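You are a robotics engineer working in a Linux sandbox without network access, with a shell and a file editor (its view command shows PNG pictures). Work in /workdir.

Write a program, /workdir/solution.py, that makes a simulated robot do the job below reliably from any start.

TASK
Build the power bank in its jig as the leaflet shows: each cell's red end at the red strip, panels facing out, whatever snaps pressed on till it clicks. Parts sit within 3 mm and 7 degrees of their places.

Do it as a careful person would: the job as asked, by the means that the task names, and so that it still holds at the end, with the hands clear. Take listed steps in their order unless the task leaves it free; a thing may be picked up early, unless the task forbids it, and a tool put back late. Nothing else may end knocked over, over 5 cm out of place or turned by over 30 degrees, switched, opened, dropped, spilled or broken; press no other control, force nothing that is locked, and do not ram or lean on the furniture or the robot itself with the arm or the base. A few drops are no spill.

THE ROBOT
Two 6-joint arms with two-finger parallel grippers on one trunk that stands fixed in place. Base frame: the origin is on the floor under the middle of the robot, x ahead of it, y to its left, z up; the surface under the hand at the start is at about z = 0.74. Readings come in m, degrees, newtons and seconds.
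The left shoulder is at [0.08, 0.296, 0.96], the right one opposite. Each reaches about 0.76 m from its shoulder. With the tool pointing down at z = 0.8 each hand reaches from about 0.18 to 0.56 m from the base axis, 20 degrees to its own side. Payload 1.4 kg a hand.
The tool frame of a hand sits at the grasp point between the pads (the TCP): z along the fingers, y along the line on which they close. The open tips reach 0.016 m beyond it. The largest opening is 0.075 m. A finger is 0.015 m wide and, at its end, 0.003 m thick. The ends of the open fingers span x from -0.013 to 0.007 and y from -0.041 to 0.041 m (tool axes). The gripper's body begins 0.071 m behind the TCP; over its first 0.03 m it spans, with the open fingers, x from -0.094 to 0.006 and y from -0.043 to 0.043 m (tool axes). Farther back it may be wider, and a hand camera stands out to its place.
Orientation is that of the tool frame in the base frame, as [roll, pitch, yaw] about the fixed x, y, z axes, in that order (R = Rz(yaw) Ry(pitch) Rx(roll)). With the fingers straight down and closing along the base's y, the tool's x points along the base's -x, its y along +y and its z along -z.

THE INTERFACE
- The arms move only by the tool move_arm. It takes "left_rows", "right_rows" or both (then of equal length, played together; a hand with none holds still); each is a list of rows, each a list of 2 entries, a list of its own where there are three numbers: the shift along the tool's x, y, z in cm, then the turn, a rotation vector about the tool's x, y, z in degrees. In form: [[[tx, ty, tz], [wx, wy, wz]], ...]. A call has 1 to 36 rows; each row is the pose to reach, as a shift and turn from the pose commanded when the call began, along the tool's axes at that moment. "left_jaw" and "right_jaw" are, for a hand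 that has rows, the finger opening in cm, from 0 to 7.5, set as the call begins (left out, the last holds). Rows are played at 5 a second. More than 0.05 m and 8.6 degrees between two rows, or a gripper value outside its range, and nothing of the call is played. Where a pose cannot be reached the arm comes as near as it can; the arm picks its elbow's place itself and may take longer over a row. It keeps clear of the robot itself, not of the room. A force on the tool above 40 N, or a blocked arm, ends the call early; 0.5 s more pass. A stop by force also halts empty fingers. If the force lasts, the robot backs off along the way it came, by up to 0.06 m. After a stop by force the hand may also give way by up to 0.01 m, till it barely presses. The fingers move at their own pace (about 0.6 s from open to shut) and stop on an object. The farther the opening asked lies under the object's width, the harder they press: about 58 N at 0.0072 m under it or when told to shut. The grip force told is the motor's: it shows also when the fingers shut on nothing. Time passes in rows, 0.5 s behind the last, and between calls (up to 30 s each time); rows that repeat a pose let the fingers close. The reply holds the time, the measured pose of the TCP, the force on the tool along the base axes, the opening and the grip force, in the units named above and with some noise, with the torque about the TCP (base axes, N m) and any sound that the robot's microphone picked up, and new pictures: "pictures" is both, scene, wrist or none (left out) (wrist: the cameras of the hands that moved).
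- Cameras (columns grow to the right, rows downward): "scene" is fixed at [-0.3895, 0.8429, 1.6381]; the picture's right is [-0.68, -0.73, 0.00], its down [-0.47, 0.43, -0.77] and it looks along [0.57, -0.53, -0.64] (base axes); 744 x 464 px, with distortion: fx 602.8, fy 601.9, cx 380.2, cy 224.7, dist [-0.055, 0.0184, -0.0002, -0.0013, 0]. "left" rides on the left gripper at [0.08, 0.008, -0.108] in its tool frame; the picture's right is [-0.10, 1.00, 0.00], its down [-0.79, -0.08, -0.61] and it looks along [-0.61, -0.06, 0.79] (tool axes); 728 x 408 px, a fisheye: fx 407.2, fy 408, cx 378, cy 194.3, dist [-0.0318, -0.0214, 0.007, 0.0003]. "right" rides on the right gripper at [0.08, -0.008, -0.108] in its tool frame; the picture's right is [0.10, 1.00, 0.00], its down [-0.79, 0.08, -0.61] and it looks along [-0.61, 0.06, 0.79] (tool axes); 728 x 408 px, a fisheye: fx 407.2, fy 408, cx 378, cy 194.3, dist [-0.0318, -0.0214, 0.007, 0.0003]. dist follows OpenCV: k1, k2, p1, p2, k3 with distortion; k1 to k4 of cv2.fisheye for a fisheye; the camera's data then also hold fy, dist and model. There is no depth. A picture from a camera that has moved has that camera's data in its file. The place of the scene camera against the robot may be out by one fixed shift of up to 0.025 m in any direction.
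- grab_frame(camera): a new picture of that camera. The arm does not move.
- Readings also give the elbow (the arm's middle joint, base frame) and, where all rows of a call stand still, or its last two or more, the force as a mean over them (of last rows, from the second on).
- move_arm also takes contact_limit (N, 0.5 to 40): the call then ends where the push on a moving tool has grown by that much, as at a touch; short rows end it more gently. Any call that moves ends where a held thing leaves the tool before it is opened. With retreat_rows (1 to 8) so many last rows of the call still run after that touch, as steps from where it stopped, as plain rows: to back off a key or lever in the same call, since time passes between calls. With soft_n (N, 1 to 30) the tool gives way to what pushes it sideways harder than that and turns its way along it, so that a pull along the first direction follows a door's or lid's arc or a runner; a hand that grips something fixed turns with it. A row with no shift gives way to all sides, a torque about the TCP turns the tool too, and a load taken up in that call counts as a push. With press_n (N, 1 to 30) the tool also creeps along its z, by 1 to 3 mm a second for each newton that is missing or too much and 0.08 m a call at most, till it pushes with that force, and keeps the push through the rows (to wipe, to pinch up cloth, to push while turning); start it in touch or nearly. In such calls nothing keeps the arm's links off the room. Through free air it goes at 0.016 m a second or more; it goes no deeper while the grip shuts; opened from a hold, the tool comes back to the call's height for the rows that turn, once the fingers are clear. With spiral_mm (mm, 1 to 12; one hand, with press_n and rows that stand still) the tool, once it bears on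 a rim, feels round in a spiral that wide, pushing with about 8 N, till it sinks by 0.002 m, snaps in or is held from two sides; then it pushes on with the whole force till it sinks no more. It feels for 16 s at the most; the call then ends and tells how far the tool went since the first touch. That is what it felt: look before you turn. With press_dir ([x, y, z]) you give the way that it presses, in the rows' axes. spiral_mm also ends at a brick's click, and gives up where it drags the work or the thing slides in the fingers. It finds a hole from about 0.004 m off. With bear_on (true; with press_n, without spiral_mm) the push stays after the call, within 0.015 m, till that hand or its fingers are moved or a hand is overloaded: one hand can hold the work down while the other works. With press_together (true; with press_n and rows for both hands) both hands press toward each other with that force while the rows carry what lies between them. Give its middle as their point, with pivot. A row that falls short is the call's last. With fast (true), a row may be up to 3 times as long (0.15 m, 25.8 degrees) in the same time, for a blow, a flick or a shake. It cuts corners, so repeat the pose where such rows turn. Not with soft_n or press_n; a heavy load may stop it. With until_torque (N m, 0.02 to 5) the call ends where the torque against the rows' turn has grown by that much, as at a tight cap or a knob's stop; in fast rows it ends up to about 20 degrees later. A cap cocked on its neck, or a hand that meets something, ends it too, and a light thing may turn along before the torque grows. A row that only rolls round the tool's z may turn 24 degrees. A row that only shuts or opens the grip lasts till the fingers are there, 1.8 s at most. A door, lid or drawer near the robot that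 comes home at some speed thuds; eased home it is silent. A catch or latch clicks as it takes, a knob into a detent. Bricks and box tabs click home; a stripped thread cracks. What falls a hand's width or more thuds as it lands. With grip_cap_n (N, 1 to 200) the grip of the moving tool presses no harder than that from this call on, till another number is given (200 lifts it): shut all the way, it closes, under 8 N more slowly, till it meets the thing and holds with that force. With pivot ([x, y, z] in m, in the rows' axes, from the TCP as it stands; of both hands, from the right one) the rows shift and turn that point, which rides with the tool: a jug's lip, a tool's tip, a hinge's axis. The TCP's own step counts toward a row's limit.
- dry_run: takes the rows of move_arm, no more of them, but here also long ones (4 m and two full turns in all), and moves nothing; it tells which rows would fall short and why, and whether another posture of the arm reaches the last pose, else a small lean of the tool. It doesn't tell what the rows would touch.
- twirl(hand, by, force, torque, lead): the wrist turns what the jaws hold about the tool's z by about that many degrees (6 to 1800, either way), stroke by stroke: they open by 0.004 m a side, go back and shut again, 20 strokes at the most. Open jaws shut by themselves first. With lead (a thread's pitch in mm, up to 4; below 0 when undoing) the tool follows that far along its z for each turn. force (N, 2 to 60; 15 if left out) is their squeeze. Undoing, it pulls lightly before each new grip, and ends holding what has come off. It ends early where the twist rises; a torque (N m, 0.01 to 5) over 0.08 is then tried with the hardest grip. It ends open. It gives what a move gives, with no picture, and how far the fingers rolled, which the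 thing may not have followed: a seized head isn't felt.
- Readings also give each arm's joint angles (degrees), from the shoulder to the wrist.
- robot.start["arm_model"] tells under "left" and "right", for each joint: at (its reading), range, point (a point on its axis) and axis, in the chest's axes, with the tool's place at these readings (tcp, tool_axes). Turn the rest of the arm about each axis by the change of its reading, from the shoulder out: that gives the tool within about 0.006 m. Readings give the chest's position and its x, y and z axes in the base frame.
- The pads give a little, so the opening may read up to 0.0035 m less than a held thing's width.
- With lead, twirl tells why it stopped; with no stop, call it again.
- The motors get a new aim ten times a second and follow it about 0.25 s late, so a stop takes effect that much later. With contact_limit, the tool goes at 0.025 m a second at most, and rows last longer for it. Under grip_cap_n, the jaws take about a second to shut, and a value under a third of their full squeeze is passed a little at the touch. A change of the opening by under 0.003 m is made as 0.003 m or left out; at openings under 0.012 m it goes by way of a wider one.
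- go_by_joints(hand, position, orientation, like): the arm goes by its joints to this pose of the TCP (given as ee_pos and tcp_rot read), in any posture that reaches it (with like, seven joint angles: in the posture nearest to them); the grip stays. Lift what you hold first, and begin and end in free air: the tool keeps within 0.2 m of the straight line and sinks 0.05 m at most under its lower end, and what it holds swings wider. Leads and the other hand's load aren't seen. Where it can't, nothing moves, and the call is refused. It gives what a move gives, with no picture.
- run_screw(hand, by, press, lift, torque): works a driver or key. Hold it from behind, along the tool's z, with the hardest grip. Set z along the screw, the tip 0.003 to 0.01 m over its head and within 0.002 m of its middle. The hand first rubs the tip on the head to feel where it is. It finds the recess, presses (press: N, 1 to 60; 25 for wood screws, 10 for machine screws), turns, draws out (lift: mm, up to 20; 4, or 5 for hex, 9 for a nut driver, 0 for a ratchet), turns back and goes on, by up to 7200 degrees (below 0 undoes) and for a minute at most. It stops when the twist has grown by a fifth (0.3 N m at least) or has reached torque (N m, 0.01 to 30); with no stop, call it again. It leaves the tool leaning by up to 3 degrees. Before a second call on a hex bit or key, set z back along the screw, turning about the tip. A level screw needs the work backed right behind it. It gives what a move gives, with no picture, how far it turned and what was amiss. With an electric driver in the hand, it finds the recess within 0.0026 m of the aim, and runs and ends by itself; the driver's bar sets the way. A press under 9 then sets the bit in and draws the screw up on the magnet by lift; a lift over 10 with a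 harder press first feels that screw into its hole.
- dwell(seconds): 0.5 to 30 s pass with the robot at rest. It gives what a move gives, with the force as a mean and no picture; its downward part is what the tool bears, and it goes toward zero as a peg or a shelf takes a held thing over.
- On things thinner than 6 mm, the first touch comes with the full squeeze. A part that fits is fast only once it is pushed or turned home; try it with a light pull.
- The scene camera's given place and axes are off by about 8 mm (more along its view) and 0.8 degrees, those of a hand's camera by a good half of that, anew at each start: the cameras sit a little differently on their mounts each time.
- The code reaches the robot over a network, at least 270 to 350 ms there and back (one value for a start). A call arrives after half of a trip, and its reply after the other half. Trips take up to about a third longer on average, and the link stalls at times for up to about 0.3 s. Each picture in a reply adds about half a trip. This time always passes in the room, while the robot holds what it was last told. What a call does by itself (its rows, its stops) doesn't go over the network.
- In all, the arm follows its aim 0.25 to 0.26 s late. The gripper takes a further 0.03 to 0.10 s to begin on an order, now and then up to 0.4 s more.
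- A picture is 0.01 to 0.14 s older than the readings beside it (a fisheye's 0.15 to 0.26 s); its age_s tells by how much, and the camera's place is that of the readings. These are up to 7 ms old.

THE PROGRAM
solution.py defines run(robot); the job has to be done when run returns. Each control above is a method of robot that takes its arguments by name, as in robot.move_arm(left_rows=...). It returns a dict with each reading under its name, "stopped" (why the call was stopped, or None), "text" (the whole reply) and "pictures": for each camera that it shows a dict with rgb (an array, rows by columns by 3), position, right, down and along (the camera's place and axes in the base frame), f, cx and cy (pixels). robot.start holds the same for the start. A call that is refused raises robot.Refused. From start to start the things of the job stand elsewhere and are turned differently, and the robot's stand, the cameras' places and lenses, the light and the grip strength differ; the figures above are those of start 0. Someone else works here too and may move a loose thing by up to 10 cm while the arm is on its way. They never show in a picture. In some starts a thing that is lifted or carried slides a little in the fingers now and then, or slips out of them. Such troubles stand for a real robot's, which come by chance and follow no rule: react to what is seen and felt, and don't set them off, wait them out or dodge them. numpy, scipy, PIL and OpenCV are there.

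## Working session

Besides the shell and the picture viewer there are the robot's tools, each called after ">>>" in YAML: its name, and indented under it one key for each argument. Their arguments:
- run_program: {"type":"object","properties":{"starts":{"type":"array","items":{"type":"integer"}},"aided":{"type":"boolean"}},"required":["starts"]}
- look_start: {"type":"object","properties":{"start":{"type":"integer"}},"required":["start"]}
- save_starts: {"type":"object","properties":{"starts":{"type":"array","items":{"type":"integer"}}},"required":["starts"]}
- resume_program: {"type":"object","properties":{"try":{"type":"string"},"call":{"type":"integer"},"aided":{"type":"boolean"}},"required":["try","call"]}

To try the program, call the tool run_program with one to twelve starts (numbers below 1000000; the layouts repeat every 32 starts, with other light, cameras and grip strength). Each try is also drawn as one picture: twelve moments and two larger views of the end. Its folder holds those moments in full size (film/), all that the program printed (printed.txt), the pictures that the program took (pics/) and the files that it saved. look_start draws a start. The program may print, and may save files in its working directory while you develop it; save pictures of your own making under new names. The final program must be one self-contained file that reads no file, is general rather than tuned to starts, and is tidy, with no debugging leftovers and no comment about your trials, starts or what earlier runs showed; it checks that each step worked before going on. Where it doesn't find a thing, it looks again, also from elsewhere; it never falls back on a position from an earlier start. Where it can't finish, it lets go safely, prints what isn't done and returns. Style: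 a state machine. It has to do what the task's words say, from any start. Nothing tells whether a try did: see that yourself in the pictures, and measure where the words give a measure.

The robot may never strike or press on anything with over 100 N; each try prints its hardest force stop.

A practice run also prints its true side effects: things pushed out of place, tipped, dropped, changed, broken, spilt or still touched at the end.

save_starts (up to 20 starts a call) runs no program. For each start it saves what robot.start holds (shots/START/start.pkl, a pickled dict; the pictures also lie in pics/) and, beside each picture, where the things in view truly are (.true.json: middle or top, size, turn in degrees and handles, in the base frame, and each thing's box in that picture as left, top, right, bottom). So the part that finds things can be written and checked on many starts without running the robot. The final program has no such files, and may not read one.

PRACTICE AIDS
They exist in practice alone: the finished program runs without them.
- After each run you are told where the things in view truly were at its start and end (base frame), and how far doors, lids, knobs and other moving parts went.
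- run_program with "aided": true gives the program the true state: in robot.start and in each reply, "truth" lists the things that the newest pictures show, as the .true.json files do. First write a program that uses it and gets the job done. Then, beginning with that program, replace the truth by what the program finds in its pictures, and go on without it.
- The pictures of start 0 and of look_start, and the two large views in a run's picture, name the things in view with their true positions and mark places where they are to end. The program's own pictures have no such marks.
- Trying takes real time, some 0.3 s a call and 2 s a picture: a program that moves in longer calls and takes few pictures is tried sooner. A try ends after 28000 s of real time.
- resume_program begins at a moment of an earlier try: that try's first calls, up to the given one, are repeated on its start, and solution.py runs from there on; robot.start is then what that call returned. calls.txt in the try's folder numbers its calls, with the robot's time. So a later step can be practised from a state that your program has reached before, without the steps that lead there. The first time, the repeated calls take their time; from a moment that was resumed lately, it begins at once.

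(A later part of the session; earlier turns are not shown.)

>>> run_program:
  starts: [1003,1007,128,129,132,133,134,135,148,149,150,151]
  aided: true

```text
start 1003: the program ran to its end; ended at 1200 s after 576 calls; force stops 0; side effects: none; picture: runs/038_start1003/film.png
truly, at the start (base frame, m): black contact strip middle [0.596, 0.415, 0.757], turned -71.0 degrees; red contact strip middle [0.64, 0.43, 0.757], turned -71.0 degrees; white lamp panel middle [0.459, -0.1, 0.76], turned -90.0 degrees; orange port panel middle [0.459, -0.15, 0.76], turned -90.0 degrees; green circuit board middle [0.459, -0.215, 0.761], turned -90.0 degrees; green cell middle [0.525, 0.545, 0.756], turned 33.0 degrees; green cell middle [0.503, 0.46, 0.758], turned -71.0 degrees; green cell middle [0.296, 0.38, 0.749], turned 29.0 degrees; green cell middle [0.534, 0.369, 0.758], turned -71.0 degrees; green cell middle [0.549, 0.324, 0.758], turned -71.0 degrees; green cell middle [0.352, 0.19, 0.749], turned 13.0 degrees; charge display middle [0.339, -0.144, 0.747], turned 72.0 degrees; yellow cell bar middle [0.534, -0.22, 0.758], turned -90.0 degrees; yellow cell bar middle [0.582, -0.22, 0.758], turned -90.0 degrees; power bank lid middle [0.641, 0.078, 0.762], turned -103.0 degrees; red lamp button middle [0.713, -0.293, 0.745], turned 173.0 degrees
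truly, at the end (base frame, m): white lamp panel middle [0.471, 0.193, 0.761], turned -90.0 degrees; orange port panel middle [0.472, -0.014, 0.761], turned -90.0 degrees; power bank lid middle [0.472, 0.089, 0.782], turned -90.0 degrees; red lamp button middle [0.472, 0.167, 0.783], turned -155.0 degrees; cell board middle [0.576, 0.409, 0.747], turned -71.0 degrees
The power bank is built.

start 1007: the program ran to its end; ended at 1672 s after 822 calls; force stops 0; side effects: none; picture: runs/038_start1007/film.png
truly, at the start (base frame, m): black contact strip middle [0.594, 0.387, 0.757], turned -95.0 degrees; red contact strip middle [0.64, 0.383, 0.757], turned -95.0 degrees; white lamp panel middle [0.471, -0.195, 0.76], turned -88.0 degrees; orange port panel middle [0.473, -0.245, 0.76], turned -88.0 degrees; green circuit board middle [0.475, -0.31, 0.761], turned -88.0 degrees; green cell middle [0.538, 0.551, 0.754], turned 13.0 degrees; green cell middle [0.454, 0.595, 0.749], turned 109.0 degrees; green cell middle [0.523, 0.418, 0.758], turned -95.0 degrees; green cell middle [0.289, 0.295, 0.749], turned -24.0 degrees; green cell middle [0.455, 0.315, 0.754], turned 65.0 degrees; green cell middle [0.44, 0.279, 0.753], turned -79.0 degrees; yellow cell bar middle [0.55, -0.312, 0.758], turned -88.0 degrees; yellow cell bar middle [0.598, -0.311, 0.758], turned -88.0 degrees; power bank lid middle [0.635, 0.082, 0.762], turned -93.0 degrees; red lamp button middle [0.368, -0.008, 0.745], turned 106.0 degrees; kit board middle [0.529, -0.313, 0.748], turned -88.0 degrees
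truly, at the end (base frame, m): black contact strip middle [0.401, 0.059, 0.772], turned -90.0 degrees; red contact strip middle [0.47, 0.06, 0.759], turned -90.0 degrees; white lamp panel middle [0.436, 0.144, 0.769], turned -90.0 degrees; orange port panel middle [0.436, -0.063, 0.769], turned -90.0 degrees; green circuit board middle [0.436, -0.038, 0.765], turned -89.0 degrees; green cell middle [0.435, 0.092, 0.766], turned 84.0 degrees; green cell middle [0.435, 0.114, 0.766], turned -142.0 degrees; green cell middle [0.435, 0.07, 0.766], turned -92.0 degrees; green cell middle [0.435, 0.003, 0.766], turned -92.0 degrees; green cell middle [0.435, 0.048, 0.766], turned 79.0 degrees; green cell middle [0.435, 0.026, 0.766], turned -92.0 degrees; charge display middle [0.437, -0.029, 0.771], turned -89.0 degrees; yellow cell bar middle [0.422, 0.059, 0.78], turned -90.0 degrees; yellow cell bar middle [0.495, 0.065, 0.748], turned 89.0 degrees; power bank lid middle [0.635, 0.082, 0.762], turned -93.0 degrees; red lamp button middle [0.368, -0.008, 0.745], turned 106.0 degrees
Not done: bar, lid, button, 1 placed but not snapped

start 128: the program ran to its end; ended at 1018 s after 508 calls; force stops 0; side effects: none; picture: runs/038_start128/film.png
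truly, at the start (base frame, m): black contact strip middle [0.54, 0.417, 0.757], turned -80.0 degrees; red contact strip middle [0.585, 0.425, 0.757], turned -80.0 degrees; white lamp panel middle [0.316, -0.075, 0.76], turned -101.0 degrees; orange port panel middle [0.307, -0.124, 0.76], turned -101.0 degrees; green circuit board middle [0.294, -0.188, 0.761], turned -101.0 degrees; green cell middle [0.26, 0.55, 0.749], turned 141.0 degrees; green cell middle [0.475, 0.566, 0.754], turned 21.0 degrees; green cell middle [0.459, 0.456, 0.759], turned -91.0 degrees; green cell middle [0.471, 0.381, 0.758], turned -80.0 degrees; green cell middle [0.493, 0.335, 0.759], turned -76.0 degrees; green cell middle [0.274, 0.142, 0.749], turned -65.0 degrees; charge display middle [0.576, -0.205, 0.747], turned 156.0 degrees; yellow cell bar middle [0.367, -0.207, 0.758], turned -101.0 degrees; yellow cell bar middle [0.414, -0.217, 0.758], turned -101.0 degrees; power bank lid middle [0.547, 0.034, 0.762], turned -99.0 degrees; red lamp button middle [0.371, -0.338, 0.753], turned 13.0 degrees
truly, at the end (base frame, m): orange port panel middle [0.423, -0.014, 0.761], turned -89.0 degrees; power bank lid middle [0.422, 0.089, 0.782], turned -90.0 degrees; red lamp button middle [0.421, 0.168, 0.785], turned 8.0 degrees; cell board middle [0.52, 0.414, 0.747], turned -80.0 degrees; kit board middle [0.347, -0.204, 0.748], turned -101.0 degrees
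The power bank is built.

start 129: the program ran to its end; ended at 1169 s after 552 calls; force stops 0; side effects: none; picture: runs/038_start129/film.png
truly, at the start (base frame, m): black contact strip middle [0.533, 0.4, 0.757], turned -90.0 degrees; red contact strip middle [0.579, 0.4, 0.757], turned -90.0 degrees; white lamp panel middle [0.326, -0.162, 0.76], turned -68.0 degrees; orange port panel middle [0.344, -0.209, 0.76], turned -68.0 degrees; green circuit board middle [0.368, -0.269, 0.761], turned -68.0 degrees; green cell middle [0.534, 0.631, 0.749], turned -112.0 degrees; green cell middle [0.459, 0.472, 0.758], turned -90.0 degrees; green cell middle [0.405, 0.424, 0.755], turned 95.0 degrees; green cell middle [0.245, 0.233, 0.749], turned -32.0 degrees; green cell middle [0.459, 0.328, 0.758], turned -90.0 degrees; green cell middle [0.449, 0.242, 0.751], turned -105.0 degrees; charge display middle [0.344, -0.237, 0.755], turned -66.0 degrees; yellow cell bar middle [0.44, -0.246, 0.758], turned -68.0 degrees; yellow cell bar middle [0.484, -0.229, 0.758], turned -68.0 degrees; power bank lid middle [0.615, 0.125, 0.762], turned -94.0 degrees; red lamp button middle [0.36, -0.039, 0.745], turned 41.0 degrees
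truly, at the end (base frame, m): white lamp panel middle [0.473, 0.193, 0.761], turned -90.0 degrees; orange port panel middle [0.473, -0.014, 0.761], turned -90.0 degrees; power bank lid middle [0.473, 0.089, 0.782], turned -90.0 degrees; red lamp button middle [0.473, 0.167, 0.783], turned -36.0 degrees; cell board middle [0.513, 0.4, 0.747], turned -90.0 degrees; kit board middle [0.421, -0.256, 0.748], turned -68.0 degrees
The power bank is built.

start 132: the program ran to its end; ended at 1221 s after 613 calls; force stops 0; side effects: none; picture: runs/038_start132/film.png
truly, at the start (base frame, m): black contact strip middle [0.485, 0.351, 0.757], turned -88.0 degrees; red contact strip middle [0.53, 0.352, 0.757], turned -88.0 degrees; white lamp panel middle [0.415, -0.142, 0.76], turned -93.0 degrees; orange port panel middle [0.412, -0.192, 0.76], turned -93.0 degrees; green circuit board middle [0.409, -0.257, 0.761], turned -93.0 degrees; green cell middle [0.304, 0.435, 0.749], turned -67.0 degrees; green cell middle [0.417, 0.435, 0.757], turned 126.0 degrees; green cell middle [0.398, 0.379, 0.76], turned -101.0 degrees; green cell middle [0.383, 0.323, 0.758], turned 90.0 degrees; green cell middle [0.413, 0.276, 0.758], turned -88.0 degrees; green cell middle [0.428, 0.204, 0.756], turned -167.0 degrees; charge display middle [0.227, -0.312, 0.747], turned -138.0 degrees; yellow cell bar middle [0.484, -0.265, 0.758], turned -93.0 degrees; yellow cell bar middle [0.532, -0.267, 0.758], turned -93.0 degrees; power bank lid middle [0.58, 0.015, 0.762], turned -113.0 degrees; red lamp button middle [0.477, -0.435, 0.745], turned -154.0 degrees
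truly, at the end (base frame, m): white lamp panel middle [0.421, 0.143, 0.761], turned -90.0 degrees; orange port panel middle [0.421, -0.064, 0.761], turned -90.0 degrees; power bank lid middle [0.421, 0.04, 0.782], turned -90.0 degrees; red lamp button middle [0.421, 0.118, 0.783], turned -85.0 degrees; cell board middle [0.464, 0.35, 0.747], turned -88.0 degrees; kit board middle [0.463, -0.264, 0.748], turned -93.0 degrees
The power bank is built.

start 133: the program ran to its end; ended at 1029 s after 509 calls; force stops 0; side effects: none; picture: runs/038_start133/film.png
truly, at the start (base frame, m): black contact strip middle [0.516, 0.381, 0.757], turned -90.0 degrees; red contact strip middle [0.562, 0.38, 0.757], turned -90.0 degrees; white lamp panel middle [0.453, -0.185, 0.76], turned -87.0 degrees; orange port panel middle [0.456, -0.235, 0.76], turned -87.0 degrees; green circuit board middle [0.459, -0.3, 0.761], turned -87.0 degrees; green cell middle [0.455, 0.532, 0.755], turned -13.0 degrees; green cell middle [0.304, 0.356, 0.749], turned 3.0 degrees; green cell middle [0.442, 0.405, 0.758], turned -90.0 degrees; green cell middle [0.395, 0.381, 0.756], turned 108.0 degrees; green cell middle [0.419, 0.264, 0.76], turned 167.0 degrees; green cell middle [0.278, 0.165, 0.749], turned -163.0 degrees; charge display middle [0.354, -0.188, 0.747], turned 150.0 degrees; yellow cell bar middle [0.534, -0.301, 0.758], turned -87.0 degrees; yellow cell bar middle [0.582, -0.299, 0.758], turned -87.0 degrees; power bank lid middle [0.59, 0.09, 0.762], turned -72.0 degrees; red lamp button middle [0.497, -0.406, 0.753], turned 85.0 degrees
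truly, at the end (base frame, m): orange port panel middle [0.421, -0.064, 0.761], turned -90.0 degrees; power bank lid middle [0.421, 0.04, 0.782], turned -90.0 degrees; red lamp button middle [0.421, 0.118, 0.783], turned 51.0 degrees; cell board middle [0.497, 0.381, 0.747], turned -90.0 degrees; kit board middle [0.506, -0.296, 0.748], turned -87.0 degrees
The power bank is built.

start 134: the program ran to its end; ended at 1198 s after 569 calls; force stops 0; side effects: none; picture: runs/038_start134/film.png
truly, at the start (base frame, m): black contact strip middle [0.586, 0.35, 0.757], turned -92.0 degrees; red contact strip middle [0.632, 0.349, 0.757], turned -92.0 degrees; white lamp panel middle [0.498, -0.176, 0.76], turned -89.0 degrees; orange port panel middle [0.499, -0.226, 0.76], turned -89.0 degrees; green circuit board middle [0.5, -0.291, 0.761], turned -89.0 degrees; green cell middle [0.588, 0.572, 0.749], turned 121.0 degrees; green cell middle [0.515, 0.425, 0.758], turned -92.0 degrees; green cell middle [0.513, 0.377, 0.758], turned -92.0 degrees; green cell middle [0.511, 0.329, 0.758], turned -92.0 degrees; green cell middle [0.543, 0.268, 0.758], turned 135.0 degrees; green cell middle [0.477, 0.19, 0.749], turned 53.0 degrees; charge display middle [0.305, -0.068, 0.747], turned 56.0 degrees; yellow cell bar middle [0.575, -0.294, 0.758], turned -89.0 degrees; yellow cell bar middle [0.623, -0.294, 0.758], turned -89.0 degrees; power bank lid middle [0.719, 0.061, 0.762], turned 86.0 degrees; red lamp button middle [0.592, -0.164, 0.753], turned 152.0 degrees
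truly, at the end (base frame, m): white lamp panel middle [0.521, 0.143, 0.761], turned -90.0 degrees; orange port panel middle [0.521, -0.065, 0.761], turned -90.0 degrees; power bank lid middle [0.521, 0.039, 0.782], turned -90.0 degrees; red lamp button middle [0.522, 0.117, 0.783], turned -154.0 degrees; cell board middle [0.566, 0.351, 0.747], turned -92.0 degrees
The power bank is built.

start 135: the program ran to its end; ended at 1413 s after 695 calls; force stops 0; side effects: none; picture: runs/038_start135/film.png
truly, at the start (base frame, m): black contact strip middle [0.636, 0.441, 0.757], turned -91.0 degrees; red contact strip middle [0.682, 0.44, 0.757], turned -91.0 degrees; white lamp panel middle [0.451, -0.077, 0.76], turned -85.0 degrees; orange port panel middle [0.456, -0.127, 0.76], turned -85.0 degrees; green circuit board middle [0.462, -0.191, 0.761], turned -85.0 degrees; green cell middle [0.341, 0.608, 0.749], turned -174.0 degrees; green cell middle [0.563, 0.514, 0.758], turned -91.0 degrees; green cell middle [0.512, 0.468, 0.755], turned -99.0 degrees; green cell middle [0.514, 0.409, 0.756], turned 100.0 degrees; green cell middle [0.561, 0.37, 0.758], turned -91.0 degrees; green cell middle [0.458, 0.309, 0.749], turned 42.0 degrees; charge display middle [0.319, 0.108, 0.747], turned 89.0 degrees; yellow cell bar middle [0.537, -0.189, 0.758], turned -85.0 degrees; yellow cell bar middle [0.585, -0.185, 0.758], turned -85.0 degrees; power bank lid middle [0.639, 0.106, 0.762], turned -93.0 degrees; red lamp button middle [0.769, -0.232, 0.745], turned 24.0 degrees
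truly, at the end (base frame, m): black contact strip middle [0.487, 0.158, 0.758], turned -90.0 degrees; red contact strip middle [0.557, 0.159, 0.758], turned 91.0 degrees; white lamp panel middle [0.522, 0.244, 0.761], turned -90.0 degrees; orange port panel middle [0.369, 0.028, 0.752], turned -90.0 degrees; green circuit board middle [0.524, 0.061, 0.758], turned -90.0 degrees; green cell middle [0.522, 0.192, 0.758], turned -90.0 degrees; green cell middle [0.522, 0.148, 0.758], turned -90.0 degrees; green cell middle [0.523, 0.103, 0.758], turned -90.0 degrees; green cell middle [0.522, 0.214, 0.758], turned -90.0 degrees; green cell middle [0.522, 0.125, 0.758], turned -90.0 degrees; green cell middle [0.522, 0.17, 0.758], turned -90.0 degrees; charge display middle [0.524, 0.07, 0.764], turned 90.0 degrees; yellow cell bar middle [0.537, -0.191, 0.758], turned -84.0 degrees; yellow cell bar middle [0.585, -0.186, 0.758], turned -84.0 degrees; power bank lid middle [0.639, 0.106, 0.762], turned -93.0 degrees; red lamp button middle [0.769, -0.232, 0.745], turned 24.0 degrees
Not done: port panel, bar, bar, lid, button

start 148: the program ran to its end; ended at 1165 s after 563 calls; force stops 0; side effects: none; picture: runs/038_start148/film.png
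truly, at the start (base frame, m): black contact strip middle [0.583, 0.4, 0.757], turned -90.0 degrees; red contact strip middle [0.629, 0.4, 0.757], turned -90.0 degrees; white lamp panel middle [0.509, -0.1, 0.76], turned -90.0 degrees; orange port panel middle [0.509, -0.15, 0.76], turned -90.0 degrees; green circuit board middle [0.509, -0.215, 0.761], turned -90.0 degrees; green cell middle [0.49, 0.606, 0.749], turned -73.0 degrees; green cell middle [0.509, 0.472, 0.758], turned -90.0 degrees; green cell middle [0.369, 0.354, 0.749], turned -26.0 degrees; green cell middle [0.509, 0.376, 0.758], turned -90.0 degrees; green cell middle [0.32, 0.24, 0.749], turned 15.0 degrees; green cell middle [0.411, 0.225, 0.749], turned 44.0 degrees; charge display middle [0.396, -0.189, 0.747], turned -112.0 degrees; yellow cell bar middle [0.584, -0.22, 0.758], turned -90.0 degrees; yellow cell bar middle [0.632, -0.22, 0.758], turned -90.0 degrees; power bank lid middle [0.662, 0.082, 0.762], turned -116.0 degrees; red lamp button middle [0.483, -0.412, 0.745], turned 77.0 degrees
truly, at the end (base frame, m): white lamp panel middle [0.521, 0.194, 0.761], turned -90.0 degrees; orange port panel middle [0.521, -0.013, 0.761], turned -90.0 degrees; power bank lid middle [0.521, 0.091, 0.782], turned -90.0 degrees; red lamp button middle [0.521, 0.169, 0.785], turned 14.0 degrees; cell board middle [0.562, 0.4, 0.747], turned -90.0 degrees
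The power bank is built.

start 149: the program ran to its end; ended at 2239 s after 946 calls; force stops 0; side effects: none; picture: runs/038_start149/film.png
truly, at the start (base frame, m): black contact strip middle [0.591, 0.406, 0.757], turned -91.0 degrees; red contact strip middle [0.637, 0.405, 0.757], turned -91.0 degrees; white lamp panel middle [0.459, -0.148, 0.76], turned -95.0 degrees; orange port panel middle [0.455, -0.197, 0.76], turned -95.0 degrees; green circuit board middle [0.449, -0.262, 0.761], turned -95.0 degrees; green cell middle [0.429, 0.483, 0.749], turned 56.0 degrees; green cell middle [0.279, 0.456, 0.749], turned 12.0 degrees; green cell middle [0.528, 0.439, 0.76], turned 103.0 degrees; green cell middle [0.417, 0.232, 0.749], turned 138.0 degrees; green cell middle [0.459, 0.292, 0.754], turned 85.0 degrees; green cell middle [0.5, 0.251, 0.749], turned 86.0 degrees; charge display middle [0.571, -0.092, 0.747], turned 61.0 degrees; yellow cell bar middle [0.524, -0.274, 0.758], turned -95.0 degrees; yellow cell bar middle [0.572, -0.278, 0.758], turned -95.0 degrees; power bank lid middle [0.739, 0.043, 0.762], turned -92.0 degrees; red lamp button middle [0.352, 0.125, 0.745], turned 81.0 degrees
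truly, at the end (base frame, m): black contact strip middle [0.486, 0.109, 0.758], turned -90.0 degrees; red contact strip middle [0.556, 0.109, 0.758], turned 90.0 degrees; white lamp panel middle [0.521, 0.195, 0.761], turned -90.0 degrees; orange port panel middle [0.52, -0.009, 0.764], turned -82.0 degrees; green circuit board middle [0.521, 0.012, 0.761], turned -86.0 degrees; green cell middle [0.521, 0.076, 0.758], turned 90.0 degrees; green cell middle [0.521, 0.053, 0.758], turned -90.0 degrees; green cell middle [0.521, 0.142, 0.758], turned -90.0 degrees; green cell middle [0.521, 0.098, 0.758], turned -90.0 degrees; green cell middle [0.521, 0.12, 0.758], turned -90.0 degrees; green cell middle [0.521, 0.164, 0.758], turned -90.0 degrees; charge display middle [0.519, 0.021, 0.767], turned 94.0 degrees; yellow cell bar middle [0.505, 0.109, 0.77], turned 91.0 degrees; yellow cell bar middle [0.537, 0.109, 0.77], turned -90.0 degrees; power bank lid middle [0.583, 0.06, 0.778], turned -104.0 degrees; cell board middle [0.57, 0.406, 0.747], turned -91.0 degrees
Not done: lid, button

start 150: the program ran to its end; ended at 1224 s after 620 calls; force stops 0; side effects: none; picture: runs/038_start150/film.png
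truly, at the start (base frame, m): black contact strip middle [0.553, 0.294, 0.757], turned -88.0 degrees; red contact strip middle [0.599, 0.295, 0.757], turned -88.0 degrees; white lamp panel middle [0.415, -0.274, 0.76], turned -110.0 degrees; orange port panel middle [0.398, -0.321, 0.76], turned -110.0 degrees; green circuit board middle [0.377, -0.383, 0.761], turned -110.0 degrees; green cell middle [0.269, 0.297, 0.749], turned -157.0 degrees; green cell middle [0.477, 0.363, 0.758], turned -88.0 degrees; green cell middle [0.478, 0.315, 0.758], turned -88.0 degrees; green cell middle [0.48, 0.267, 0.758], turned -88.0 degrees; green cell middle [0.467, 0.22, 0.759], turned 94.0 degrees; green cell middle [0.308, -0.057, 0.749], turned 98.0 degrees; charge display middle [0.661, -0.423, 0.747], turned -26.0 degrees; yellow cell bar middle [0.446, -0.412, 0.758], turned -110.0 degrees; yellow cell bar middle [0.491, -0.429, 0.758], turned -110.0 degrees; power bank lid middle [0.599, -0.015, 0.762], turned -98.0 degrees; red lamp button middle [0.557, -0.187, 0.745], turned 2.0 degrees
truly, at the end (base frame, m): black contact strip middle [0.436, -0.042, 0.758], turned -90.0 degrees; red contact strip middle [0.506, -0.043, 0.758], turned -90.0 degrees; white lamp panel middle [0.471, 0.043, 0.761], turned -90.0 degrees; orange port panel middle [0.471, -0.164, 0.761], turned -90.0 degrees; green circuit board middle [0.471, -0.14, 0.758], turned -90.0 degrees; green cell middle [0.471, -0.076, 0.758], turned -90.0 degrees; green cell middle [0.471, -0.098, 0.758], turned -90.0 degrees; green cell middle [0.471, -0.054, 0.758], turned -90.0 degrees; green cell middle [0.471, -0.031, 0.758], turned -90.0 degrees; green cell middle [0.471, 0.013, 0.758], turned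 -90.0 degrees; green cell middle [0.471, -0.009, 0.758], turned -90.0 degrees; charge display middle [0.471, -0.131, 0.764], turned 90.0 degrees; yellow cell bar middle [0.455, -0.043, 0.77], turned -90.0 degrees; yellow cell bar middle [0.487, -0.043, 0.77], turned -90.0 degrees; power bank lid middle [0.471, -0.061, 0.782], turned -90.0 degrees; red lamp button middle [0.471, 0.017, 0.783], turned 30.0 degrees
The power bank is built.

start 151: the program ran to its end; ended at 1050 s after 529 calls; force stops 0; side effects: none; picture: runs/038_start151/film.png
truly, at the start (base frame, m): black contact strip middle [0.577, 0.313, 0.757], turned -97.0 degrees; red contact strip middle [0.623, 0.307, 0.757], turned -97.0 degrees; white lamp panel middle [0.428, -0.191, 0.76], turned -89.0 degrees; orange port panel middle [0.429, -0.241, 0.76], turned -89.0 degrees; green circuit board middle [0.43, -0.306, 0.761], turned -89.0 degrees; green cell middle [0.555, 0.438, 0.758], turned 92.0 degrees; green cell middle [0.513, 0.393, 0.758], turned -97.0 degrees; green cell middle [0.336, 0.236, 0.749], turned -6.0 degrees; green cell middle [0.52, 0.317, 0.757], turned 72.0 degrees; green cell middle [0.372, 0.328, 0.749], turned 146.0 degrees; green cell middle [0.465, 0.162, 0.749], turned 95.0 degrees; charge display middle [0.357, -0.403, 0.747], turned -19.0 degrees; yellow cell bar middle [0.505, -0.31, 0.758], turned -89.0 degrees; yellow cell bar middle [0.553, -0.309, 0.758], turned -89.0 degrees; power bank lid middle [0.637, 0.003, 0.762], turned -112.0 degrees; red lamp button middle [0.668, -0.213, 0.745], turned -35.0 degrees
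truly, at the end (base frame, m): black contact strip middle [0.438, 0.007, 0.758], turned -90.0 degrees; red contact strip middle [0.507, 0.008, 0.758], turned 90.0 degrees; white lamp panel middle [0.473, 0.093, 0.761], turned -90.0 degrees; orange port panel middle [0.473, -0.113, 0.761], turned -90.0 degrees; green circuit board middle [0.473, -0.089, 0.758], turned -90.0 degrees; green cell middle [0.473, 0.041, 0.758], turned -90.0 degrees; green cell middle [0.473, -0.025, 0.758], turned -90.0 degrees; green cell middle [0.473, -0.048, 0.758], turned -90.0 degrees; green cell middle [0.472, 0.063, 0.758], turned -90.0 degrees; green cell middle [0.473, 0.019, 0.758], turned -90.0 degrees; green cell middle [0.473, -0.003, 0.758], turned 90.0 degrees; charge display middle [0.473, -0.08, 0.764], turned 91.0 degrees; yellow cell bar middle [0.457, 0.008, 0.77], turned -90.0 degrees; yellow cell bar middle [0.489, 0.008, 0.77], turned -89.0 degrees; power bank lid middle [0.473, -0.01, 0.782], turned -89.0 degrees; red lamp button middle [0.471, 0.068, 0.783], turned -38.0 degrees
The power bank is built.
```

```bash
cd /workdir && ls && diff -rq src src_037; cp final_037.py solution.py; ls runs | tail -30
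```

```text
aims.py
bak
build.py
cover.py
crops.py
dev.py
dq.py
e1.py
ed.py
ex
fh2.py
final_037.py
finger.pkl
fitfinger.py
fithousing.py
fitparts.py
fittray.py
fr3.py
fric.py
fric2.py
hviews.pkl
hviews2.pkl
inside.py
kcal.py
kin0.py
lint.py
mont.py
off.py
ortho.py
pics
plot.py
runs
shots
show.py
solution.py
src
src_020
src_021
src_026
src_029
src_034
src_036
src_037
start0
t.py
t1.py
t2.py
tail.py
tbut.py
tfind.py
tgauge.py
thous.py
thv.py
tinsp.py
tjit.py
tjit2.py
tov.py
tpan.py
tpan2.py
tplan.out
tplan.py
tr.py
trace.py
treach.py
trel.py
tri.py
troll.py
troll2.py
tseat.py
tset.py
tslip.py
tsnap.py
tt.py
tt.sh
v
verify.py
vis0.py
036_start90
036_start91
036_start92
036_start93
036_start94
036_start95
037_start1000
037_start1001
037_start1002
037_start1003
037_start1004
037_start1005
037_start1006
037_start1007
037_start1008
037_start1009
037_start1010
037_start1011
038_start1003
038_start1007
038_start128
038_start129
038_start132
038_start133
038_start134
038_start135
038_start148
038_start149
038_start150
038_start151
```

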